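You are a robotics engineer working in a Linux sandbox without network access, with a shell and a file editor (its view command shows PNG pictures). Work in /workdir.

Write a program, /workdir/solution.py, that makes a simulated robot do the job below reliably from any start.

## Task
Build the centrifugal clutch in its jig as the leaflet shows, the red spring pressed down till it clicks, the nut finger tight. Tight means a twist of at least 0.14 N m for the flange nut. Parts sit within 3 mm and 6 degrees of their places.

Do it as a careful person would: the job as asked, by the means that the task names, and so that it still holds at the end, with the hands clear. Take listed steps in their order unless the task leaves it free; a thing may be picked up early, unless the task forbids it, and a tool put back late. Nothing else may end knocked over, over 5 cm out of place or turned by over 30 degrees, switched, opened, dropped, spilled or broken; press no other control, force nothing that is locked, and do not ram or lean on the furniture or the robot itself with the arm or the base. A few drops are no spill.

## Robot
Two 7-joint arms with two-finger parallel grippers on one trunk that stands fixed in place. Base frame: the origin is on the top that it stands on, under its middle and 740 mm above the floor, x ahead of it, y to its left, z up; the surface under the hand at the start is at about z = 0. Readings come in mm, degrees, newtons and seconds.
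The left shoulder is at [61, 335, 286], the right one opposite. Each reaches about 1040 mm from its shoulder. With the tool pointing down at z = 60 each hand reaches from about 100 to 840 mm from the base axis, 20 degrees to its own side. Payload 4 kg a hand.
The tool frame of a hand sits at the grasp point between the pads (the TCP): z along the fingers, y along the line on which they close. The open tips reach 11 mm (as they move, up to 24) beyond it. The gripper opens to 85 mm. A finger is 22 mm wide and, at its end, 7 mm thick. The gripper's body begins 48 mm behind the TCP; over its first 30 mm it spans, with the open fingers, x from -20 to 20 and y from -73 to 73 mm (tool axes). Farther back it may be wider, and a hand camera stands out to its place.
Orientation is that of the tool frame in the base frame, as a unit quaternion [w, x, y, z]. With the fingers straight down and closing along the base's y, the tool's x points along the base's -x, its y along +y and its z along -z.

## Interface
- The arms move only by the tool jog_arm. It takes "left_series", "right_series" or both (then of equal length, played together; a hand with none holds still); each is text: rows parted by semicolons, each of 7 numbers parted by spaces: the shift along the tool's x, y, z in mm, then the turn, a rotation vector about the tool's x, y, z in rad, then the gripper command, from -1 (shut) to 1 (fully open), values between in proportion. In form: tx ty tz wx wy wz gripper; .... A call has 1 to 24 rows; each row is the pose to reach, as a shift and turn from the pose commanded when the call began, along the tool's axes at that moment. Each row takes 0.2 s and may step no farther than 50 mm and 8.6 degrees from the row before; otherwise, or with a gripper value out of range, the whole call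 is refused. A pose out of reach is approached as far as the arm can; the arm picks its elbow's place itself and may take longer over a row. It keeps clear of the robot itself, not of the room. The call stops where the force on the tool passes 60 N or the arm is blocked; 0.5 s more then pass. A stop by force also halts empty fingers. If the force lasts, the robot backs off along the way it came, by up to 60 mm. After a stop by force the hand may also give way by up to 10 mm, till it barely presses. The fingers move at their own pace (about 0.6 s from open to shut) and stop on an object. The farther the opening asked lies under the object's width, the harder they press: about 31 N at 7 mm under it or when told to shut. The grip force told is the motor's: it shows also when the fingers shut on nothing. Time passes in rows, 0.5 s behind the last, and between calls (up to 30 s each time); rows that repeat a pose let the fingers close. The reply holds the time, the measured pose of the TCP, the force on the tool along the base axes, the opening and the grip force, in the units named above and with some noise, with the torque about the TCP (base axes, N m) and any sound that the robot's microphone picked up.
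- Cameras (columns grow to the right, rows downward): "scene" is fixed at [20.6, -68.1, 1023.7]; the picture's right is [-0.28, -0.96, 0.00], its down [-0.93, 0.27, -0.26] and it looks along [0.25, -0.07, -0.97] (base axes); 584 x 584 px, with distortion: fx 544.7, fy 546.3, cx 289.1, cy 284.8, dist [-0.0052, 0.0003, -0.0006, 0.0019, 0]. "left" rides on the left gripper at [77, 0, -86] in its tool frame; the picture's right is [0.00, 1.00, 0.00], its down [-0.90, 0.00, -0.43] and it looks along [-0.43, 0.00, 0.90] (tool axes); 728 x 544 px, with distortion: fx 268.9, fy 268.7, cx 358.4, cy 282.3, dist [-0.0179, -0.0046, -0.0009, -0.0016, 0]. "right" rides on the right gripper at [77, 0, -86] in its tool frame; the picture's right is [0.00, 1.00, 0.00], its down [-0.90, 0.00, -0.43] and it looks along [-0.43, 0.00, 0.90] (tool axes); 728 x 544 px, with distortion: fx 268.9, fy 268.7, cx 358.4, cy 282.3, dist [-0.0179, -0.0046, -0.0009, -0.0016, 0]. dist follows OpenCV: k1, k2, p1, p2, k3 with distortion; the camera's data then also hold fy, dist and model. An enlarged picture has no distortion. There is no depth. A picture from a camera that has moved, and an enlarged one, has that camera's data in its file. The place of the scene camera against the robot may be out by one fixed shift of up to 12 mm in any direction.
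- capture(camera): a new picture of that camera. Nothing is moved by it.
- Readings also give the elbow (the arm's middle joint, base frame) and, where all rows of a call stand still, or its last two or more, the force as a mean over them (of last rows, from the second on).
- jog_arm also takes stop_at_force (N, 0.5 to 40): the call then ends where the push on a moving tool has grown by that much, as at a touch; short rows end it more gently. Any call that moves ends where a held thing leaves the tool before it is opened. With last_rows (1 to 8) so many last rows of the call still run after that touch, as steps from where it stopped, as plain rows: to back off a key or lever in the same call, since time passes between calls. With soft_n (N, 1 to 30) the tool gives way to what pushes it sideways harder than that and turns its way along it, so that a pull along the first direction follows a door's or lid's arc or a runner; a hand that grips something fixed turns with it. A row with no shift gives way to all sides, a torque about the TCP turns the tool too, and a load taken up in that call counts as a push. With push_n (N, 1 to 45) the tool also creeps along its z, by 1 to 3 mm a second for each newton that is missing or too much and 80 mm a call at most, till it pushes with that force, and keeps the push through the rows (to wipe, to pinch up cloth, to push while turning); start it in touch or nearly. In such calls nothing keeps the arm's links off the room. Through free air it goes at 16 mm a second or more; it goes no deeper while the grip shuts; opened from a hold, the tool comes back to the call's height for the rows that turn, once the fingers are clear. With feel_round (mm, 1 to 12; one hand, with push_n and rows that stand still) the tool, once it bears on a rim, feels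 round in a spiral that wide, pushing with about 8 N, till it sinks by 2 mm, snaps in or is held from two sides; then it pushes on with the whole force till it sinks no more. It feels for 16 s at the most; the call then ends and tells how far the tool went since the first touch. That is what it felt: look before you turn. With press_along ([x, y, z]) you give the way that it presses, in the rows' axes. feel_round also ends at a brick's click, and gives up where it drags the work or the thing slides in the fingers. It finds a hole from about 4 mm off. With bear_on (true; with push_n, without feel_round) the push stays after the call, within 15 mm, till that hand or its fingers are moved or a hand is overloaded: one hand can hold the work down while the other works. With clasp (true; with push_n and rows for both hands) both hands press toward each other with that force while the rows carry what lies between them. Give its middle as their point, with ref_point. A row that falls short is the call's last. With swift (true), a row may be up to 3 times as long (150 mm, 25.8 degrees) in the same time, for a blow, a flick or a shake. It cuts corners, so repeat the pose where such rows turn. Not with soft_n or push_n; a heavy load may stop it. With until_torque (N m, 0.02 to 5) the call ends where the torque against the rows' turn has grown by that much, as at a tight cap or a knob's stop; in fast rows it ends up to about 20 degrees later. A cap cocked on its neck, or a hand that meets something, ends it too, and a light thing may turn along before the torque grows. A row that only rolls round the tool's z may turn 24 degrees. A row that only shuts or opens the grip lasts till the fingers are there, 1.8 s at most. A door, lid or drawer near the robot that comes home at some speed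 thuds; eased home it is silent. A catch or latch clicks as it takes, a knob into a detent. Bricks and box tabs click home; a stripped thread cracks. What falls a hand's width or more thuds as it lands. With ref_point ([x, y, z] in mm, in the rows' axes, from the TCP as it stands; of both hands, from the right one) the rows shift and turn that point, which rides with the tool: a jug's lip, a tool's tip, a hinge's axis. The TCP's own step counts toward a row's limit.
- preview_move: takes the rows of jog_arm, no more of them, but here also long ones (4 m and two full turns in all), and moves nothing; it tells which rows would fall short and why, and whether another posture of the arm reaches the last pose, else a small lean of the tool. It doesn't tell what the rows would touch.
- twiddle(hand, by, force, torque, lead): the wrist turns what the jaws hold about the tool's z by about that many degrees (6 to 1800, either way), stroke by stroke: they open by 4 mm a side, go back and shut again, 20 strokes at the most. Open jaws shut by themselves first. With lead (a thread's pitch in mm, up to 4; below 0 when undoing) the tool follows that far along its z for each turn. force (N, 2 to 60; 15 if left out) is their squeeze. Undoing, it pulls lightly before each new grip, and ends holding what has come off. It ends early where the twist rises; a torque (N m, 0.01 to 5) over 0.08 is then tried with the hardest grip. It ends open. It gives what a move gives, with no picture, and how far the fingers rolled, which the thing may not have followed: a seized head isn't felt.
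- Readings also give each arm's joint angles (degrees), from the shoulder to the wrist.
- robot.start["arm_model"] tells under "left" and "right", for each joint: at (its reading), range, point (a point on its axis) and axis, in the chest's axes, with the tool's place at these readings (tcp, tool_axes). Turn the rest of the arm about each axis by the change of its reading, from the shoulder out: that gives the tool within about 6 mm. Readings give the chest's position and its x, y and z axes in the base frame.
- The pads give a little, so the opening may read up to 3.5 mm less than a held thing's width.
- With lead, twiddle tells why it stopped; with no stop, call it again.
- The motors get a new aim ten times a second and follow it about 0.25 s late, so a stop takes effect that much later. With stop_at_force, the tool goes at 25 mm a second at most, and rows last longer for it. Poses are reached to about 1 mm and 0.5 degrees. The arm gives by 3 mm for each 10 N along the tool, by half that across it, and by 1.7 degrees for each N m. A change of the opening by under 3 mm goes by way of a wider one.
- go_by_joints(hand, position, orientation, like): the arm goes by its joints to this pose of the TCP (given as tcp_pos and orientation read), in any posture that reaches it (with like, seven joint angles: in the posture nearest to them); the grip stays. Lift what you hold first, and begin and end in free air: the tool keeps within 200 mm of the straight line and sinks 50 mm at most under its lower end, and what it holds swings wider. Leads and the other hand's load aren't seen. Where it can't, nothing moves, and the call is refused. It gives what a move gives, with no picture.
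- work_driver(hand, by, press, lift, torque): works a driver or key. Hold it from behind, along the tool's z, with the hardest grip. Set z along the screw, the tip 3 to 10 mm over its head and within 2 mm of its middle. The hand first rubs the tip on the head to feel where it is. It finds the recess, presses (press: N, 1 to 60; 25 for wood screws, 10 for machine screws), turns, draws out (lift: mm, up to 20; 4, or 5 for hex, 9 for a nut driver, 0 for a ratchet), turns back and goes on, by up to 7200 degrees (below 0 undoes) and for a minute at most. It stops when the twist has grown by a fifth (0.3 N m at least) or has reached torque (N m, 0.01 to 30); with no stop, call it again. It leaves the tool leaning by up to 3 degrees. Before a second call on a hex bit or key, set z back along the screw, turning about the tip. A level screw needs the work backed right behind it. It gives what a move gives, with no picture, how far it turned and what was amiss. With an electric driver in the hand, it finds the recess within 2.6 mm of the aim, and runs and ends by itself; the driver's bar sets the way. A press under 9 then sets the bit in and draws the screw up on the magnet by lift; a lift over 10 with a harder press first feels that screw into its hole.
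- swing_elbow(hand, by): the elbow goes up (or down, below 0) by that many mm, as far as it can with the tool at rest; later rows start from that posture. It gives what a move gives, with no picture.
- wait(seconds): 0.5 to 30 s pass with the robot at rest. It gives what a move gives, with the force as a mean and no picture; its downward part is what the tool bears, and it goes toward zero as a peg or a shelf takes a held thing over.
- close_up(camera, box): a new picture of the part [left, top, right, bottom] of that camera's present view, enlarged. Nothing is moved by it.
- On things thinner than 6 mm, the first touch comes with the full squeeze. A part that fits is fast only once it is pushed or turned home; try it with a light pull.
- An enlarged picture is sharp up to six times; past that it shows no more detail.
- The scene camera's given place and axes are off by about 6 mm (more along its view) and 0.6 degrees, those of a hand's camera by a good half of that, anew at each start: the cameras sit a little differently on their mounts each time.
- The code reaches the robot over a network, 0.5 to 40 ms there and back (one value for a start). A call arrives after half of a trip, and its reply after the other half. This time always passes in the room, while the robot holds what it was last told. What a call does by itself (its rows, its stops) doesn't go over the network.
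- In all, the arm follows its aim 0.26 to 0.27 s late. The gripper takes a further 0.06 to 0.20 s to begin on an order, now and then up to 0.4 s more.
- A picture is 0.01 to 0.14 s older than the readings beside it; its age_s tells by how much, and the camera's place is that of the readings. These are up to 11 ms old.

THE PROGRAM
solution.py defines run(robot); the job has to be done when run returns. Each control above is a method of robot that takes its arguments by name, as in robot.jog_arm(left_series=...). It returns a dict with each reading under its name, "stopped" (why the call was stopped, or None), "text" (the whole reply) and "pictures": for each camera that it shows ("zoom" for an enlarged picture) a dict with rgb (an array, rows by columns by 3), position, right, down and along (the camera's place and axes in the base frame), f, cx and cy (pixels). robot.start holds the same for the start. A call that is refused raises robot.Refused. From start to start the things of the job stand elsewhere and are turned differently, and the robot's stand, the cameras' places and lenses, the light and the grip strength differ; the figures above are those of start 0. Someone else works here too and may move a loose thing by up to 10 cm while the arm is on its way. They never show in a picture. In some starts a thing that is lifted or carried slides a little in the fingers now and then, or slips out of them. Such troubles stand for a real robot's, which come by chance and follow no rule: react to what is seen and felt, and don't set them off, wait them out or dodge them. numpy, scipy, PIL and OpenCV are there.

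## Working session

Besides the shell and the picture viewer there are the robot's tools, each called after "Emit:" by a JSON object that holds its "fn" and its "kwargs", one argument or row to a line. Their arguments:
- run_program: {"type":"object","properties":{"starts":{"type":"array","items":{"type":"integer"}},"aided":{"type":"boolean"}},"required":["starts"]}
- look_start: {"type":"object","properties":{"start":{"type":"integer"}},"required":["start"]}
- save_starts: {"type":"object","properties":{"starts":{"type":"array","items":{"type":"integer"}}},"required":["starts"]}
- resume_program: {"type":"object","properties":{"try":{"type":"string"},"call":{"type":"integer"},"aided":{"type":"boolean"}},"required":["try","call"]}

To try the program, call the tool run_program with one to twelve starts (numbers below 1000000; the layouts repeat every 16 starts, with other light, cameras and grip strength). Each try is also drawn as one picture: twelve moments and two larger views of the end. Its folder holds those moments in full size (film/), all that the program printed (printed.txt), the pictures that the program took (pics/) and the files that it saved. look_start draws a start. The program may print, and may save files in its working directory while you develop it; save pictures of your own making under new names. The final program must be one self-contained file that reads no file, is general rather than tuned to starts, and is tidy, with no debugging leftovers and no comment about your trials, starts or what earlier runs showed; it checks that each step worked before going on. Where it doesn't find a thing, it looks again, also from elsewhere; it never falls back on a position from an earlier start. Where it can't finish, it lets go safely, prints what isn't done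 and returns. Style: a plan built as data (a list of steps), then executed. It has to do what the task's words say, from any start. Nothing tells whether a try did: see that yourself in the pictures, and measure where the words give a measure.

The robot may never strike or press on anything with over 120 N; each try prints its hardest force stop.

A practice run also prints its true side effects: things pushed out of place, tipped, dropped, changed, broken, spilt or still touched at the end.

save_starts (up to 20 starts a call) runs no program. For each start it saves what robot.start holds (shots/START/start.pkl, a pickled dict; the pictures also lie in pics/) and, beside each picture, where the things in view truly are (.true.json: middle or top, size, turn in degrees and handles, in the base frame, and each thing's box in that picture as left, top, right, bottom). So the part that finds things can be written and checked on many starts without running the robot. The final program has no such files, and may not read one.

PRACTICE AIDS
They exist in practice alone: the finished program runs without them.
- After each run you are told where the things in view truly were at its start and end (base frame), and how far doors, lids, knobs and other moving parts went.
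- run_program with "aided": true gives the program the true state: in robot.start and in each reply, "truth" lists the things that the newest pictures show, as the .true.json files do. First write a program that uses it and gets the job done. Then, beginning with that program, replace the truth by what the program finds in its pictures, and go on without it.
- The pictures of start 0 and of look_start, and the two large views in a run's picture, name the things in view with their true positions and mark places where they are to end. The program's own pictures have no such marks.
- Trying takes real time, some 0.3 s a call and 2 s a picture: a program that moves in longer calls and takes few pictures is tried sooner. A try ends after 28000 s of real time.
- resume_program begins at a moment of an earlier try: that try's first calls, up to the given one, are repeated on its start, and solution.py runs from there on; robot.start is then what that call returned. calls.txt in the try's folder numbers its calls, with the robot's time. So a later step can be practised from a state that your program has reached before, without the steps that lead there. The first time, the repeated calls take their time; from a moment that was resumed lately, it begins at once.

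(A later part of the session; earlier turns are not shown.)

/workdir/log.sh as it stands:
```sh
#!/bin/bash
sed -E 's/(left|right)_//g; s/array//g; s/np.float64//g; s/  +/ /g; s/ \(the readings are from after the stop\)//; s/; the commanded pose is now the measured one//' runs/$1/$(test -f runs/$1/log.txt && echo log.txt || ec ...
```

Emit:
{"fn": "run_program", "kwargs": {
  "starts": [47,48,49,51,52,53,55,57,59,61,62,66]
}}

```text
start 47: the program ran to its end; ended at 864 s after 419 calls; force stops 0; side effects: none; picture: runs/023_start47/film.png
truly, at the start (base frame, mm): clutch shoe middle [450.0, 125.0, 22.0], turned 76.0 degrees; clutch shoe middle [241.0, -139.0, 22.0], turned 127.0 degrees; clutch shoe middle [357.0, 151.0, 22.0], turned 104.0 degrees; three-cornered shoe cover middle [277.0, 70.0, 24.0], turned -90.0 degrees; drum spacer middle [198.0, 42.0, 18.0], turned -157.0 degrees; bronze bush middle [281.0, -255.0, 23.0], turned -147.0 degrees; sprocket drum middle [443.0, -327.0, 36.0], turned 28.0 degrees; drum washer middle [260.0, -380.0, 24.0], turned -90.0 degrees; red garter spring middle [375.0, 70.0, 26.0], turned -90.0 degrees; flange nut middle [454.0, -208.0, 20.0], turned -112.0 degrees; clutch leaflet middle [610.0, -150.0, 133.0], turned -90.0 degrees; clutch back plate middle [320.0, -150.0, 63.0], turned -90.0 degrees; clutch board middle [330.0, -150.0, 14.0], turned -90.0 degrees
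truly, at the end (base frame, mm): clutch shoe middle [300.0, -143.0, 61.0], turned 120.0 degrees; clutch shoe middle [336.0, -136.0, 61.0], turned 1.0 degrees; clutch shoe middle [325.0, -170.0, 61.0], turned -120.0 degrees; three-cornered shoe cover middle [327.0, -149.0, 70.0], turned -90.0 degrees; drum spacer middle [321.0, -150.0, 76.0], turned -140.0 degrees; bronze bush middle [320.0, -150.0, 89.0], turned -150.0 degrees; sprocket drum middle [320.0, -150.0, 75.0], turned 30.0 degrees; drum washer middle [321.0, -149.0, 99.0], turned -64.0 degrees; red garter spring middle [320.0, -150.0, 66.0], turned -44.0 degrees; flange nut middle [320.0, -150.0, 106.0], turned -91.0 degrees; clutch back plate middle [320.0, -150.0, 63.0], turned -90.0 degrees
Done: first shoe.
Done: second shoe.
Done: third shoe.
Done: red spring.
Done: cover.
Done: spacer.
Done: bush.
Done: drum.
Done: washer.
Done: flange nut.

start 48: the program ran to its end; ended at 1070 s after 521 calls; force stops 0; side effects: none; picture: runs/023_start48/film.png
truly, at the start (base frame, mm): clutch shoe middle [104.0, 10.0, 8.0], turned 152.0 degrees; clutch shoe middle [136.0, -154.0, 22.0], turned -44.0 degrees; clutch shoe middle [332.0, 61.0, 22.0], turned -126.0 degrees; three-cornered shoe cover middle [227.0, 170.0, 24.0], turned -90.0 degrees; drum spacer middle [450.0, 10.0, 4.0], turned -53.0 degrees; bronze bush middle [238.0, -159.0, 23.0], turned -20.0 degrees; sprocket drum middle [190.0, -385.0, 32.0], turned -136.0 degrees; drum washer middle [210.0, -280.0, 24.0], turned -90.0 degrees; red garter spring middle [325.0, 170.0, 26.0], turned -90.0 degrees; flange nut middle [168.0, -235.0, 20.0], turned 97.0 degrees; clutch leaflet middle [560.0, -50.0, 133.0], turned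 -90.0 degrees; clutch back plate middle [270.0, -50.0, 63.0], turned -90.0 degrees; clutch board middle [280.0, -50.0, 14.0], turned -90.0 degrees
truly, at the end (base frame, mm): clutch shoe middle [274.0, -70.0, 61.0], turned -119.0 degrees; clutch shoe middle [285.0, -36.0, 61.0], turned 0.0 degrees; clutch shoe middle [250.0, -44.0, 61.0], turned 121.0 degrees; three-cornered shoe cover middle [278.0, -50.0, 70.0], turned -90.0 degrees; drum spacer middle [270.0, -50.0, 76.0], turned -135.0 degrees; bronze bush middle [270.0, -50.0, 89.0], turned -16.0 degrees; sprocket drum middle [270.0, -50.0, 75.0], turned -91.0 degrees; drum washer middle [270.0, -50.0, 99.0], turned -84.0 degrees; red garter spring middle [270.0, -50.0, 66.0], turned -82.0 degrees; flange nut middle [270.0, -50.0, 106.0], turned 179.0 degrees
first shoe: the shoe is no longer where it was.
Done: first shoe.
Done: second shoe.
Done: third shoe.
Done: red spring.
Done: cover.
Done: spacer.
Done: bush.
Done: drum.
Done: washer.
Done: flange nut.

start 49: the program ran to its end; ended at 1041 s after 492 calls; force stops 0; side effects: none; picture: runs/023_start49/film.png
truly, at the start (base frame, mm): clutch shoe middle [106.0, 36.0, 8.0], turned -9.0 degrees; clutch shoe middle [267.0, -128.0, 22.0], turned -31.0 degrees; clutch shoe middle [404.0, -84.0, 22.0], turned 135.0 degrees; three-cornered shoe cover middle [227.0, 170.0, 24.0], turned -90.0 degrees; drum spacer middle [159.0, 114.0, 18.0], turned 121.0 degrees; bronze bush middle [313.0, -319.0, 23.0], turned 152.0 degrees; sprocket drum middle [98.0, -126.0, 30.0], turned -56.0 degrees; drum washer middle [210.0, -280.0, 24.0], turned -90.0 degrees; red garter spring middle [325.0, 170.0, 26.0], turned -90.0 degrees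; flange nut middle [427.0, -216.0, 20.0], turned 31.0 degrees; clutch leaflet middle [560.0, -50.0, 133.0], turned -90.0 degrees; clutch back plate middle [270.0, -50.0, 63.0], turned -90.0 degrees; clutch board middle [280.0, -50.0, 14.0], turned -90.0 degrees
truly, at the end (base frame, mm): clutch shoe middle [250.0, -44.0, 61.0], turned 121.0 degrees; clutch shoe middle [285.0, -36.0, 61.0], turned 2.0 degrees; clutch shoe middle [275.0, -70.0, 61.0], turned -119.0 degrees; three-cornered shoe cover middle [278.0, -50.0, 70.0], turned -89.0 degrees; drum spacer middle [270.0, -50.0, 76.0], turned 110.0 degrees; bronze bush middle [270.0, -50.0, 89.0], turned 161.0 degrees; sprocket drum middle [270.0, -50.0, 75.0], turned 60.0 degrees; drum washer middle [270.0, -50.0, 99.0], turned -83.0 degrees; red garter spring middle [270.0, -50.0, 66.0], turned -58.0 degrees; flange nut middle [270.0, -50.0, 106.0], turned 43.0 degrees
Done: first shoe.
Done: second shoe.
Done: third shoe.
red spring: it isn't home yet.
Done: red spring.
cover: it isn't home yet.
Done: cover.
Done: spacer.
Done: bush.
Done: drum.
Done: washer.
Done: flange nut.

start 51: the program ran to its end; ended at 983 s after 488 calls; force stops 0; side effects: none; picture: runs/023_start51/film.png
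truly, at the start (base frame, mm): clutch shoe middle [207.0, -91.0, 22.0], turned 4.0 degrees; clutch shoe middle [473.0, 141.0, 22.0], turned 131.0 degrees; clutch shoe middle [402.0, -151.0, 8.0], turned 36.0 degrees; three-cornered shoe cover middle [230.0, -23.0, 24.0], turned 0.0 degrees; drum spacer middle [522.0, 10.0, 18.0], turned -42.0 degrees; bronze bush middle [518.0, 50.0, 23.0], turned -85.0 degrees; sprocket drum middle [658.0, 88.0, 36.0], turned 36.0 degrees; drum washer middle [680.0, -40.0, 24.0], turned 0.0 degrees; red garter spring middle [230.0, 75.0, 26.0], turned 0.0 degrees; flange nut middle [739.0, -82.0, 20.0], turned 40.0 degrees; clutch leaflet middle [441.0, 308.0, 133.0], turned -1.0 degrees; clutch back plate middle [450.0, 20.0, 63.0], turned 0.0 degrees; clutch board middle [450.0, 30.0, 14.0], turned 0.0 degrees
truly, at the end (base frame, mm): clutch shoe middle [436.0, 35.0, 61.0], turned 91.0 degrees; clutch shoe middle [444.0, 0.0, 61.0], turned -150.0 degrees; clutch shoe middle [471.0, 24.0, 61.0], turned -30.0 degrees; three-cornered shoe cover middle [450.0, 26.0, 70.0], turned 0.0 degrees; drum spacer middle [450.0, 20.0, 76.0], turned 13.0 degrees; bronze bush middle [450.0, 20.0, 89.0], turned -78.0 degrees; sprocket drum middle [451.0, 19.0, 75.0], turned 14.0 degrees; drum washer middle [450.0, 20.0, 99.0], turned -2.0 degrees; red garter spring middle [450.0, 20.0, 66.0], turned 41.0 degrees; flange nut middle [450.0, 20.0, 106.0], turned 116.0 degrees; clutch leaflet middle [441.0, 308.0, 133.0], turned -1.0 degrees; clutch back plate middle [450.0, 20.0, 63.0], turned 0.0 degrees
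Done: first shoe.
Done: second shoe.
Done: third shoe.
red spring: it isn't home yet.
Done: red spring.
Done: cover.
Done: spacer.
Done: bush.
drum: the left arm was stopped on its way: stopped in row 10 (left hand): the held thing left the tool; the commanded pose is now the measured one.
Done: drum.
Done: washer.
Done: flange nut.

start 52: the program ran to its end; ended at 851 s after 427 calls; force stops 0; side effects: none; picture: runs/023_start52/film.png
truly, at the start (base frame, mm): clutch shoe middle [333.0, 143.0, 22.0], turned -102.0 degrees; clutch shoe middle [432.0, -134.0, 16.0], turned -83.0 degrees; clutch shoe middle [556.0, -56.0, 22.0], turned 28.0 degrees; three-cornered shoe cover middle [230.0, -23.0, 24.0], turned 0.0 degrees; drum spacer middle [330.0, 49.0, 18.0], turned -89.0 degrees; bronze bush middle [545.0, 28.0, 23.0], turned 148.0 degrees; sprocket drum middle [700.0, -141.0, 31.0], turned -34.0 degrees; drum washer middle [680.0, -40.0, 24.0], turned 0.0 degrees; red garter spring middle [230.0, 75.0, 26.0], turned 0.0 degrees; flange nut middle [590.0, 124.0, 20.0], turned 34.0 degrees; clutch leaflet middle [508.0, 295.0, 133.0], turned 0.0 degrees; clutch back plate middle [450.0, 20.0, 63.0], turned 0.0 degrees; clutch board middle [450.0, 30.0, 14.0], turned 0.0 degrees
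truly, at the end (base frame, mm): clutch shoe middle [444.0, 0.0, 61.0], turned -148.0 degrees; clutch shoe middle [470.0, 24.0, 61.0], turned -28.0 degrees; clutch shoe middle [436.0, 35.0, 61.0], turned 92.0 degrees; three-cornered shoe cover middle [450.0, 26.0, 70.0], turned 1.0 degrees; drum spacer middle [451.0, 20.0, 76.0], turned -77.0 degrees; bronze bush middle [450.0, 20.0, 89.0], turned 150.0 degrees; sprocket drum middle [451.0, 20.0, 75.0], turned -29.0 degrees; drum washer middle [451.0, 20.0, 99.0], turned 10.0 degrees; red garter spring middle [450.0, 20.0, 66.0], turned 31.0 degrees; flange nut middle [450.0, 20.0, 106.0], turned -108.0 degrees; clutch leaflet middle [508.0, 295.0, 133.0], turned 0.0 degrees; clutch back plate middle [450.0, 20.0, 63.0], turned 1.0 degrees
Done: first shoe.
second shoe: the left arm was stopped on its way: stopped in row 9 (left hand): the arm was blocked (upper arm on something outside); the commanded pose is now the measured one.
Done: second shoe.
Done: third shoe.
Done: red spring.
Done: cover.
Done: spacer.
Done: bush.
Done: drum.
Done: washer.
Done: flange nut.

start 53: the program ran to its end; ended at 883 s after 414 calls; force stops 0; side effects: none; picture: runs/023_start53/film.png
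truly, at the start (base frame, mm): clutch shoe middle [96.0, 2.0, 8.0], turned 38.0 degrees; clutch shoe middle [306.0, 297.0, 22.0], turned -70.0 degrees; clutch shoe middle [263.0, -141.0, 22.0], turned -78.0 degrees; three-cornered shoe cover middle [227.0, 220.0, 24.0], turned -90.0 degrees; drum spacer middle [341.0, 5.0, 18.0], turned -86.0 degrees; bronze bush middle [333.0, -307.0, 23.0], turned -74.0 degrees; sprocket drum middle [392.0, -181.0, 36.0], turned 102.0 degrees; drum washer middle [210.0, -230.0, 24.0], turned -90.0 degrees; red garter spring middle [325.0, 220.0, 26.0], turned -90.0 degrees; flange nut middle [403.0, -66.0, 20.0], turned 23.0 degrees; clutch leaflet middle [557.0, -7.0, 133.0], turned -89.0 degrees; clutch back plate middle [270.0, 0.0, 63.0], turned -90.0 degrees; clutch board middle [280.0, 0.0, 14.0], turned -90.0 degrees
truly, at the end (base frame, mm): clutch shoe middle [286.0, 14.0, 61.0], turned -1.0 degrees; clutch shoe middle [250.0, 7.0, 61.0], turned 119.0 degrees; clutch shoe middle [274.0, -20.0, 61.0], turned -121.0 degrees; three-cornered shoe cover middle [278.0, 0.0, 70.0], turned -91.0 degrees; drum spacer middle [270.0, 0.0, 76.0], turned 49.0 degrees; bronze bush middle [270.0, 0.0, 89.0], turned -77.0 degrees; sprocket drum middle [271.0, 0.0, 75.0], turned 102.0 degrees; drum washer middle [270.0, 0.0, 99.0], turned -86.0 degrees; red garter spring middle [270.0, 0.0, 66.0], turned -151.0 degrees; flange nut middle [270.0, 0.0, 106.0], turned 64.0 degrees
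Done: first shoe.
Done: second shoe.
Done: third shoe.
Done: red spring.
Done: cover.
Done: spacer.
Done: bush.
Done: drum.
Done: washer.
Done: flange nut.

start 55: the program ran to its end; ended at 930 s after 439 calls; force stops 0; side effects: none; picture: runs/023_start55/film.png
truly, at the start (base frame, mm): clutch shoe middle [445.0, 181.0, 22.0], turned 96.0 degrees; clutch shoe middle [415.0, -90.0, 22.0], turned -60.0 degrees; clutch shoe middle [163.0, -147.0, 8.0], turned 155.0 degrees; three-cornered shoe cover middle [277.0, 120.0, 24.0], turned -90.0 degrees; drum spacer middle [471.0, 27.0, 18.0], turned -107.0 degrees; bronze bush middle [216.0, -386.0, 23.0], turned -84.0 degrees; sprocket drum middle [438.0, -263.0, 36.0], turned -155.0 degrees; drum washer middle [260.0, -330.0, 24.0], turned -90.0 degrees; red garter spring middle [375.0, 120.0, 26.0], turned -90.0 degrees; flange nut middle [209.0, -301.0, 20.0], turned 147.0 degrees; clutch leaflet middle [615.0, -97.0, 133.0], turned -91.0 degrees; clutch back plate middle [320.0, -100.0, 63.0], turned -90.0 degrees; clutch board middle [330.0, -100.0, 14.0], turned -90.0 degrees
truly, at the end (base frame, mm): clutch shoe middle [301.0, -93.0, 61.0], turned 119.0 degrees; clutch shoe middle [336.0, -86.0, 61.0], turned -1.0 degrees; clutch shoe middle [324.0, -120.0, 61.0], turned -120.0 degrees; three-cornered shoe cover middle [328.0, -100.0, 70.0], turned -91.0 degrees; drum spacer middle [320.0, -100.0, 76.0], turned -78.0 degrees; sprocket drum middle [320.0, -99.0, 75.0], turned -152.0 degrees; drum washer middle [320.0, -100.0, 99.0], turned -85.0 degrees; red garter spring middle [320.0, -100.0, 66.0], turned -145.0 degrees; flange nut middle [320.0, -100.0, 106.0],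 turned -103.0 degrees
Done: first shoe.
Done: second shoe.
Done: third shoe.
Done: red spring.
Done: cover.
Done: spacer.
Done: bush.
Done: drum.
Done: washer.
Done: flange nut.

start 57: the program ran to its end; ended at 1331 s after 645 calls; force stops 0; side effects: none; picture: runs/023_start57/film.png
truly, at the start (base frame, mm): clutch shoe middle [113.0, -19.0, 14.0], turned 129.0 degrees; clutch shoe middle [107.0, -161.0, 16.0], turned 57.0 degrees; clutch shoe middle [347.0, -95.0, 22.0], turned -55.0 degrees; three-cornered shoe cover middle [227.0, 120.0, 24.0], turned -90.0 degrees; drum spacer middle [417.0, -52.0, 18.0], turned 14.0 degrees; bronze bush middle [288.0, -313.0, 23.0], turned 93.0 degrees; sprocket drum middle [401.0, 37.0, 36.0], turned 8.0 degrees; drum washer middle [210.0, -330.0, 24.0], turned -90.0 degrees; red garter spring middle [325.0, 120.0, 26.0], turned -90.0 degrees; flange nut middle [245.0, -391.0, 20.0], turned -135.0 degrees; clutch leaflet middle [565.0, -125.0, 133.0], turned -90.0 degrees; clutch back plate middle [270.0, -100.0, 63.0], turned -90.0 degrees; clutch board middle [280.0, -100.0, 14.0], turned -90.0 degrees
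truly, at the end (base frame, mm): clutch shoe middle [250.0, -94.0, 61.0], turned 121.0 degrees; clutch shoe middle [275.0, -120.0, 61.0], turned -119.0 degrees; clutch shoe middle [285.0, -86.0, 61.0], turned 2.0 degrees; three-cornered shoe cover middle [278.0, -100.0, 70.0], turned -89.0 degrees; drum spacer middle [270.0, -100.0, 76.0], turned 0.0 degrees; bronze bush middle [270.0, -100.0, 89.0], turned 108.0 degrees; sprocket drum middle [269.0, -100.0, 75.0], turned 15.0 degrees; drum washer middle [270.0, -100.0, 99.0], turned -91.0 degrees; red garter spring middle [270.0, -100.0, 66.0], turned -150.0 degrees; flange nut middle [270.0, -100.0, 106.0], turned -77.0 degrees
Done: first shoe.
second shoe: the shoe is not in the fingers.
Done: second shoe.
Done: third shoe.
Done: red spring.
Done: cover.
Done: spacer.
bush: the left arm was stopped on its way: stopped in row 11 (left hand): the held thing left the tool; the commanded pose is now the measured one.
Done: bush.
Done: drum.
Done: washer.
flange nut: the right arm was stopped on its way: stopped in row 17 (right hand): the held thing left the tool; the commanded pose is now the measured one.
Done: flange nut.

start 59: the program ran to its end; ended at 903 s after 450 calls; force stops 0; side effects: none; picture: runs/023_start59/film.png
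truly, at the start (base frame, mm): clutch shoe middle [460.0, -18.0, 22.0], turned 81.0 degrees; clutch shoe middle [318.0, -165.0, 22.0], turned -61.0 degrees; clutch shoe middle [190.0, -144.0, 22.0], turned -36.0 degrees; three-cornered shoe cover middle [277.0, 170.0, 24.0], turned -90.0 degrees; drum spacer middle [406.0, -74.0, 18.0], turned -133.0 degrees; bronze bush middle [436.0, 51.0, 23.0], turned 101.0 degrees; sprocket drum middle [454.0, -180.0, 36.0], turned 82.0 degrees; drum washer middle [260.0, -280.0, 24.0], turned -90.0 degrees; red garter spring middle [375.0, 170.0, 26.0], turned -90.0 degrees; flange nut middle [471.0, -107.0, 20.0], turned 15.0 degrees; clutch leaflet middle [610.0, -50.0, 133.0], turned -90.0 degrees; clutch back plate middle [320.0, -50.0, 63.0], turned -90.0 degrees; clutch board middle [330.0, -50.0, 14.0], turned -90.0 degrees
truly, at the end (base frame, mm): clutch shoe middle [336.0, -36.0, 61.0], turned 0.0 degrees; clutch shoe middle [324.0, -70.0, 61.0], turned -119.0 degrees; clutch shoe middle [300.0, -44.0, 61.0], turned 121.0 degrees; three-cornered shoe cover middle [327.0, -50.0, 70.0], turned -90.0 degrees; drum spacer middle [320.0, -50.0, 76.0], turned -129.0 degrees; bronze bush middle [320.0, -50.0, 89.0], turned 108.0 degrees; sprocket drum middle [320.0, -50.0, 75.0], turned 91.0 degrees; drum washer middle [320.0, -50.0, 99.0], turned -79.0 degrees; red garter spring middle [320.0, -50.0, 66.0], turned -86.0 degrees; flange nut middle [320.0, -50.0, 106.0], turned 57.0 degrees
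Done: first shoe.
Done: second shoe.
Done: third shoe.
Done: red spring.
Done: cover.
Done: spacer.
Done: bush.
drum: the drum is no longer where it was.
Done: drum.
Done: washer.
Done: flange nut.

start 61: the program ran to its end; ended at 956 s after 460 calls; force stops 0; side effects: none; picture: runs/023_start61/film.png
truly, at the start (base frame, mm): clutch shoe middle [167.0, 12.0, 17.0], turned -167.0 degrees; clutch shoe middle [243.0, 163.0, 22.0], turned 23.0 degrees; clutch shoe middle [452.0, 13.0, 22.0], turned -78.0 degrees; three-cornered shoe cover middle [277.0, 270.0, 24.0], turned -90.0 degrees; drum spacer middle [407.0, 106.0, 18.0], turned -10.0 degrees; bronze bush middle [438.0, -162.0, 23.0], turned 65.0 degrees; sprocket drum middle [211.0, -276.0, 32.0], turned -96.0 degrees; drum washer middle [260.0, -180.0, 24.0], turned -90.0 degrees; red garter spring middle [375.0, 270.0, 26.0], turned -90.0 degrees; flange nut middle [152.0, -62.0, 6.0], turned 175.0 degrees; clutch leaflet middle [606.0, 94.0, 133.0], turned -89.0 degrees; clutch back plate middle [320.0, 50.0, 63.0], turned -90.0 degrees; clutch board middle [330.0, 50.0, 14.0], turned -90.0 degrees
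truly, at the end (base frame, mm): clutch shoe middle [301.0, 58.0, 61.0], turned 120.0 degrees; clutch shoe middle [336.0, 64.0, 61.0], turned 0.0 degrees; clutch shoe middle [324.0, 30.0, 61.0], turned -121.0 degrees; three-cornered shoe cover middle [327.0, 50.0, 70.0], turned -91.0 degrees; drum spacer middle [320.0, 50.0, 76.0], turned -22.0 degrees; bronze bush middle [320.0, 50.0, 89.0], turned 60.0 degrees; sprocket drum middle [320.0, 50.0, 75.0], turned -93.0 degrees; drum washer middle [320.0, 50.0, 99.0], turned -85.0 degrees; red garter spring middle [320.0, 50.0, 66.0], turned -160.0 degrees; flange nut middle [320.0, 50.0, 106.0], turned -103.0 degrees; fuel filter packet middle [200.0, -675.0, 10.0], turned -85.0 degrees
Done: first shoe.
Done: second shoe.
Done: third shoe.
Done: red spring.
Done: cover.
Done: spacer.
Done: bush.
Done: drum.
Done: washer.
Done: flange nut.

start 62: the program ran to its end; ended at 1131 s after 546 calls; force stops 0; side effects: none; picture: runs/023_start62/film.png
truly, at the start (base frame, mm): clutch shoe middle [197.0, -124.0, 22.0], turned -176.0 degrees; clutch shoe middle [421.0, 103.0, 22.0], turned -71.0 degrees; clutch shoe middle [116.0, 20.0, 15.0], turned -8.0 degrees; three-cornered shoe cover middle [227.0, 120.0, 24.0], turned -90.0 degrees; drum spacer middle [375.0, -375.0, 18.0], turned 180.0 degrees; bronze bush middle [389.0, -307.0, 23.0], turned -85.0 degrees; sprocket drum middle [286.0, -243.0, 36.0], turned -115.0 degrees; drum washer middle [210.0, -330.0, 24.0], turned -90.0 degrees; red garter spring middle [325.0, 120.0, 26.0], turned -90.0 degrees; flange nut middle [411.0, -212.0, 20.0], turned 177.0 degrees; clutch leaflet middle [564.0, -13.0, 133.0], turned -90.0 degrees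; clutch back plate middle [270.0, -100.0, 63.0], turned -90.0 degrees; clutch board middle [280.0, -100.0, 14.0], turned -90.0 degrees
truly, at the end (base frame, mm): clutch shoe middle [275.0, -120.0, 61.0], turned -119.0 degrees; clutch shoe middle [250.0, -93.0, 61.0], turned 121.0 degrees; clutch shoe middle [286.0, -86.0, 61.0], turned 1.0 degrees; three-cornered shoe cover middle [278.0, -100.0, 70.0], turned -90.0 degrees; drum spacer middle [270.0, -100.0, 76.0], turned 88.0 degrees; bronze bush middle [270.0, -100.0, 89.0], turned -76.0 degrees; sprocket drum middle [269.0, -100.0, 75.0], turned -105.0 degrees; drum washer middle [270.0, -100.0, 99.0], turned -82.0 degrees; red garter spring middle [270.0, -100.0, 66.0], turned -136.0 degrees; flange nut middle [270.0, -100.0, 106.0], turned -123.0 degrees
Done: first shoe.
Done: second shoe.
third shoe: the right arm was stopped on its way: stopped in row 11 (right hand): the held thing left the tool; the commanded pose is now the measured one.
Done: third shoe.
Done: red spring.
Done: cover.
spacer: the right arm was stopped on its way: stopped in row 10 (right hand): the held thing left the tool; the commanded pose is now the measured one.
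Done: spacer.
Done: bush.
Done: drum.
Done: washer.
flange nut: the right arm was stopped on its way: stopped in row 11 (right hand): the held thing left the tool; the commanded pose is now the measured one.
Done: flange nut.

start 66: the program ran to its end; ended at 1268 s after 597 calls; force stops 0; side effects: none; picture: runs/023_start66/film.png
truly, at the start (base frame, mm): clutch shoe middle [241.0, 306.0, 22.0], turned -75.0 degrees; clutch shoe middle [117.0, 136.0, 15.0], turned 141.0 degrees; clutch shoe middle [234.0, 100.0, 22.0], turned 126.0 degrees; three-cornered shoe cover middle [227.0, 220.0, 24.0], turned -90.0 degrees; drum spacer middle [339.0, -220.0, 18.0], turned 177.0 degrees; bronze bush middle [136.0, 82.0, 23.0], turned 139.0 degrees; sprocket drum middle [101.0, -158.0, 30.0], turned 35.0 degrees; drum washer middle [210.0, -230.0, 24.0], turned -90.0 degrees; red garter spring middle [325.0, 220.0, 26.0], turned -90.0 degrees; flange nut middle [454.0, -108.0, 9.0], turned -33.0 degrees; clutch leaflet middle [560.0, 0.0, 133.0], turned -90.0 degrees; clutch back plate middle [270.0, 0.0, 63.0], turned -90.0 degrees; clutch board middle [280.0, 0.0, 14.0], turned -90.0 degrees
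truly, at the end (base frame, mm): clutch shoe middle [286.0, 14.0, 61.0], turned -1.0 degrees; clutch shoe middle [250.0, 7.0, 61.0], turned 119.0 degrees; clutch shoe middle [274.0, -21.0, 61.0], turned -121.0 degrees; three-cornered shoe cover middle [278.0, 0.0, 70.0], turned -91.0 degrees; sprocket drum middle [271.0, 0.0, 75.0], turned 29.0 degrees; drum washer middle [271.0, 0.0, 99.0], turned -85.0 degrees; red garter spring middle [270.0, 0.0, 66.0], turned -145.0 degrees; flange nut middle [270.0, 0.0, 106.0], turned -107.0 degrees
first shoe: the shoe is no longer where it was.
Done: first shoe.
Done: second shoe.
Done: third shoe.
Done: red spring.
Done: cover.
Done: spacer.
Done: bush.
Done: drum.
Done: washer.
Done: flange nut.
```

```bash
cd /workdir; ls runs | tail -20; ./log.sh 023_start52 220 | head -150
```

```text
022_start34
022_start40
022_start45
022_start50
022_start54
022_start56
022_start58
022_start60
023_start47
023_start48
023_start49
023_start51
023_start52
023_start53
023_start55
023_start57
023_start59
023_start61
023_start62
023_start66
 1 c54 t1135 survey 6: shoe 1.06 [555 -55 22]; spacer 0.93 [329 50 18]; washer 0.87 [678 -42 27]; bush 0.87 [544 28 23]; shoe 0.87 [334 142 22]; cover 0.83 [225 -21 16]; nut 0.73 [590 124 20]; spring 0.68 [232 78 16]; dr
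== first shoe c54
 2 c60 t1181 inspect shoe {'shoe': 0.77} at [556.2 -55.9 22.1] tilt 0.1
 3 c63 t1193 before shoe left jig=True open=71.9 (67.93839455912097, ([ 0., -0., 0.])) 0.72 at [556.4 -55.7 21.6] tilt 0.1
 descent False -0.41 False [0.2, 0.5, -0.4] [ 0.44 -0.2 0.41] c66
 closed 57.8 57.9 37.2 [0.1, 0.3, -0.3] c67
 in hand [0.7 0.74] across 0.2 tipped 0.3 spin -0.0 slid False [0.1 0.14 0.08] [-0.68 0.2 1.06] 57.8 c72
 4 c72 t1216 held shoe at [434.4 35.5 134. ] tilt 0.2
 jig [-0.02 -0.36 0. -0. -0. 0.09] 0.74 c73
 tap [0 0] 16.98 [-0.05 0.2 0.01 0.07 0.12 -0.04] c82
 down True -0.62 [-1.2, 0.2, 1.0] c83
 seen 0 0.78 [-0.29 -0.04 -0.09] 0.2 0.1 c91
 5 c91 t1270 seated shoe 0.783075718057411 at [435.5 35.2 61.2] tilt 0.2
Done: first shoe.
== second shoe c91
 !! jog_arm stopped in row 9 (left hand): the arm was blocked (upper arm on something outside) c93
second shoe: the left arm was stopped on its way: stopped in row 9 (left hand): the arm was blocked (upper arm on something outside).
 6 c99 t1310 inspect shoe {'shoe': 0.73} at [333.6 143.3 22.6] tilt 2.7
 7 c102 t1322 before shoe left jig=True open=71.9 (117.12171032791397, ([ 0., -0., 0.])) 0.72 at [333.7 143.2 22. ] tilt 0.4
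 descent False -0.11 False [0.1, -0.2, 0.1] [ 0. -0.16 0.11] c108
 closed 58.1 57.9 39.1 [0.4, 0.3, 0.7] c109
 in hand [0.67 0.71] across 0.4 tipped 1.3 spin -0.0 slid False [ 0.34 -0.29 0.06] [-0.32 -0.23 1.01] 58.1 c114
 8 c114 t1349 held shoe at [444.3 -2.2 131.5] tilt 0.4
 jig [ 0.28 0.17 -0. 0. 0. 0.24] 0.68 c115
 tap [0 0] 19.38 [ 0.07 -0.07 0.01 0.12 -0.24 0.15] c123
 down True 4.58 [-1.3, 0.9, 1.9] c124
 seen 0 0.74 [ 0.02 -0.26 -0.14] 3.0 0.2 c132
 9 c132 t1392 seated shoe 0.7405399612676382 at [443.6 -0.4 61.1] tilt 3.0
Done: second shoe.
== third shoe c132
 10 c140 t1422 inspect shoe {'shoe': 0.79} at [ 432.3 -134.5 15.7] tilt 25.9
 11 c144 t1436 before shoe right jig=False open=71.9 (133.42705719354802, ([18.72, -7.59, 0. ])) 0.82 at [ 432.4 -134.1 15.9] tilt 25.9
 descent False -0.27 False [-0.1, -0.3, -0.1] [0.86 0.57 0.27] c150
 closed 58.0 57.9 37.6 [-0.3, 0.4, -0.3] c151
 in hand [0.7 0.72] across 0.3 tipped 1.0 spin 0.0 slid False [ 0.21 -0.21 0.03] [-0.04 -0.21 0.46] 58.0 c157
 12 c157 t1468 held shoe at [331.6 -50.4 48.1] tilt 0.1
 13 c167 t1500 inspect shoe {'shoe': 0.73} at [328.3 -48.9 22.1] tilt 2.9
 14 c170 t1517 before shoe right jig=True open=71.9 (130.25438558833278, ([ 0., -0., 0.])) 0.74 at [328. -48.7 21.7] tilt 0.3
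 descent False -0.11 False [-0.1, -0.4, 0.1] [0.67 0.35 0.11] c173
 closed 58.0 57.9 38.3 [0.6, 0.4, 0.2] c174
 in hand [0.71 0.74] across 0.2 tipped 0.9 spin 0.0 slid False [-0.03 -0.22 0.06] [-0.55 -0.21 0.79] 58.0 c179
 15 c179 t1561 held shoe at [470.6 24.5 132. ] tilt 0.2
 jig [-0.15 0.27 -0. 0. 0. 0.08] 0.65 c180
 tap [0 0] 16.98 [-0.05 0.54 0.01 -0.23 -0.1 -0.09] c187
 down True 4.88 [0.3, -0.2, 0.5] c188
 seen 0 0.79 [-0.17 0.04 -0.14] 0.2 0.0 c196
 16 c196 t1614 seated shoe 0.7851764415158513 at [470.2 24.5 61.1] tilt 0.2
Done: third shoe.
== red spring c196
 17 c202 t1635 inspect spring {'spring': 0.63} at [230.1 74.7 25.6] tilt 0.4
 18 c205 t1644 before spring right jig=True open=60.4 (-128.02513170454338, ([ 0., -0., 0.])) 0.74 at [230. 74.6 25.4] tilt 0.1
 descent False 0.03 False [0.5, -0.4, -0.3] [-0.28 -0.57 -0.03] c210
 closed 47.1 46.4 40.9 [0.9, 0.5, 0.0] c211
 in hand [0.58 0.64] across 0.4 tipped 1.7 spin -0.4 slid False [-0.35 -0.05 -0.03] [-0.45 -0.05 -0.04] 47.1 c216
 19 c216 t1671 held spring at [448.4 18.9 126.1] tilt 0.3
 !! heard: snap c221
 down True -0.2 [-0.39 -0.36 -0.01 -0.68 0.08 0.03] c221
 seen 0 0.58 [ 0.24 0.25 -0.04] 1.0 -0.0 c229
 20 c229 t1702 seated spring 0.5801386805816879 at [450.3 20.2 65.8] tilt 1.0
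Done: red spring.
== cover c229
 21 c236 t1718 inspect cover {'cover': 0.75} at [230. -23.1 24.6] tilt 0.9
 22 c239 t1724 before cover right jig=True open=69 (-60.49382925980179, ([ 0., -0., 0.])) 0.73 at [230.1 -23.2 24.6] tilt 0.4
 descent False -0.44 False [-0.3, 0.0, -0.1] [-0.09 0.06 0.44] c245
 closed 53.9 55 43.2 [0.0, -0.4, -0.7] c246
 in hand [0.73 0.74] across 0.1 tipped 0.5 spin 0.1 slid False [-0.15 0.03 0.05] [-0.29 0.02 0.21] 53.9 c251
 23 c251 t1755 held cover at [448.5 26.7 126.1] tilt 0.3
 jig [ 0.54 0.24 -0. -0. -0. -0.31] 0.65 c252
 down True 3.89 [ 0.28 0.05 -0.08 0.19 -0.38 0.25] c258
 seen 0 0.69 [-0.62 -0.19 -0.08] 0.5 -0.1 c266
 24 c266 t1800 seated cover 0.6937212148459948 at [450. 26.7 70.3] tilt 0.5
Done: cover.
== spacer c266
 25 c272 t1826 inspect spacer {'washer': 0.44, 'spacer': 0.69} at [330.3 48.6 18.1] tilt 2.1
 26 c275 t1839 before spacer right jig=True open=38 (-64.8025552967378, ([ 0., -0., 0.])) 0.78 at [330.3 48.7 18.2] tilt 0.3
 descent False 0.54 False [-0.3, 0.0, -0.3] [ 1.02 -0.58 -0.54] c278
 closed 24.0 24 36.9 [-0.6, -0.2, -0.8] c279
 in hand [0.72 0.73] across 0.0 tipped 2.0 spin 0.1 slid False [-0.01 0.01 -0.01] [-0.49 -0.01 0.66] 24.0 c284
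 27 c284 t1862 held spacer at [451. 20.6 129.6] tilt 0.3
 down True 0.24 [ 0.02 -0.15 -0. 0.03 0.31 -0.1 ] c288
 seen 0 0.7 [-0.03 0.24 0.31] 3.9 1.1 c296
 28 c296 t1897 seated spacer 0.6973048937214219 at [450.6 20.2 75.9] tilt 3.9
Done: spacer.
== bush c296
 29 c302 t1913 inspect bush {'bush': 0.8} at [545.2 27.9 23.5] tilt 0.2
 30 c305 t1921 before bush right jig=True open=26 (-66.45615094197302, ([ 0., -0., 0.])) 0.88 at [545.1 27.9 23.2] tilt 0.2
 descent False 0.53 False [0.3, -0.7, 0.0] [-0.55 -0.51 -0.53] c309
 closed 17.3 17 37.7 [-0.2, 0.9, 1.0] c310
 in hand [0.75 0.81] across 0.2 tipped 1.0 spin 0.3 slid False [-0.09 -0.03 0.03] [-1.27 -0.01 1.47] 17.3 c315
 31 c315 t1952 held bush at [449.6 17.2 134.1] tilt 0.2
 down True 0.23 [ 0.42 0.01 0. -0.1 -0.02 0.37] c318
 seen 0 0.82 [0.03 0.56 0.1 ] 0.4 -0.4 c326
 32 c326 t1991 seated bush 0.819177556606674 at [450.6 20.5 88.6] tilt 0.4
Done: bush.
== drum c326
 33 c332 t2071 inspect drum {'drum': 0.6} at [ 700.1 -141.3 30.8] tilt 14.5
 34 c335 t2093 before drum right jig=True open=52.5 (-65.40363573164444, ([14.49, -0.1 , 0. ])) 0.60 at [ 700.2 -141.4 30.9] tilt 14.5
 descent False -1.53 False [0.3, -0.7, -0.5] [ 0.84 -0.41 1.53] c338
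 closed 36.9 38.5 35.8 [-0.1, -0.3, -0.3] c339
 in hand [0.59 0.58] across 0.7 tipped 0.5 spin -7.1 slid False [-0.79 -0.12 0.02] [-0.83 -0.12 0.11] 36.9 c344
 35 c344 t2122 held drum at [451.2 21.5 144.7] tilt 0.4
 down True -0.94 [ 0.14 0.87 -0. -0.13 0.12 0.05] c351
 seen 0 0.62 [ 0.41 0.85 -0.75] 0.2 -0.3 c359
 36 c359 t2171 seated drum 0.6171942625452249 at [451. 20.8 75. ] tilt 0.2
Done: drum.
== washer c359
 37 c365 t2194 inspect washer {'washer': 0.78, 'spacer': 0.33} at [680.2 -40.3 24.8] tilt 0.6
 38 c368 t2203 before washer right jig=True open=40 (-82.05880649118227, ([ 0., -0., 0.])) 0.78 at [680.1 -40.3 24.5] tilt 0.2
 descent False -0.26 False [-0.6, 0.5, -0.1] [-0.75 -0.04 0.26] c370
 closed 25.9 26 38.8 [0.4, 0.4, 0.0] c371
 in hand [0.78 0.8 ] across 0.1 tipped 0.8 spin -0.9 slid False [-0.17 0.04 0.02] [-0.65 0.01 0.68] 25.9 c376
 39 c376 t2232 held washer at [449.7 19.8 125.5] tilt 0.2
 down True 3.64 [-0.28 0.26 0. -0.28 0.01 0.17] c378
 seen 0 0.81 [-0.23 0.21 0.29] 0.7 -0.3 c386
 40 c386 t2269 seated washer 0.8099019240071326 at [450.4 20.1 99. ] tilt 0.7
Done: washer.
== flange nut c386
 41 c394 t2291 inspect nut {'nut': 0.73} at [590. 123.7 20.7] tilt 0.3
 42 c397 t2299 before nut left jig=True open=31 (93.17517234532795, ([ 0., -0., 0.])) 0.75 at [589.9 123.8 20.5] tilt 0.4
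 descent False -0.65 False [-0.1, 0.6, -1.4] [ 0.04 -0.62 0.65] c400
 closed 16.6 17 43.3 [0.1, 0.3, 0.8] c401
 in hand [0.65 0.7 ] across 0.3 tipped 1.1 spin -1.0 slid False [ 0.39 -0.04 0.04] [-1.07 -0. 2.03] 16.6 c406
 43 c406 t2335 held nut at [452.1 20.4 128.7] tilt 0.2
 down True 7.79 [-0.31 -0.36 -0. 0.15 0.15 0.09] c412
 twiddle mean force: [-0.33, -0.09, 0.13] | wrist_torque: [0.03, -0.02, -0.02] | grip_width: 25.8 | mean force: [0.16, -0.08, -0.05] | wrist_torque: [0.02, 0.01, 0.01] | grip_width: 85.0 | hardest press of base, trunk or
 twiddle mean force: [-0.06, 0.0, 0.07] | wrist_torque: [-0.01, 0.01, 0.0] | grip_width: 25.8 | mean force: [-0.12, 0.01, 0.04] | wrist_torque: [-0.02, 0.04, -0.01] | grip_width: 85.0 | hardest press of base, trunk or ar
 !! twiddle the twist at the wrist rose to the torque asked for c415
 twiddle mean force: [-0.16, -0.05, 0.14] | wrist_torque: [0.0, 0.0, 0.03] | grip_width: 25.8 | mean force: [0.02, 0.0, -0.04] | wrist_torque: [0.04, 0.0, 0.01] | grip_width: 85.0 | hardest press of base, trunk or arm so
 !! twiddle the twist at the wrist rose to the torque asked for c416
 twiddle mean force: [-0.01, -0.32, -0.02] | wrist_torque: [0.01, 0.0, 0.0] | grip_width: 25.8 | mean force: [0.16, -0.08, -0.16] | wrist_torque: [0.01, -0.03, 0.0] | grip_width: 85.0 | hardest press of base, trunk or ar
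 seen 0 0.75 [-0.62 0.3 0.13] 0.3 12.4 c425
 seen 0 0.75 [-0.62 0.3 0.12] 0.3 12.7 c425
 seen 0 0.75 [-0.62 0.3 0.13] 0.3 13.1 c425
 44 c425 t2828 seated nut 0.7512203215755378 at [450. 20.2 106. ] tilt 0.3
Done: flange nut.
```

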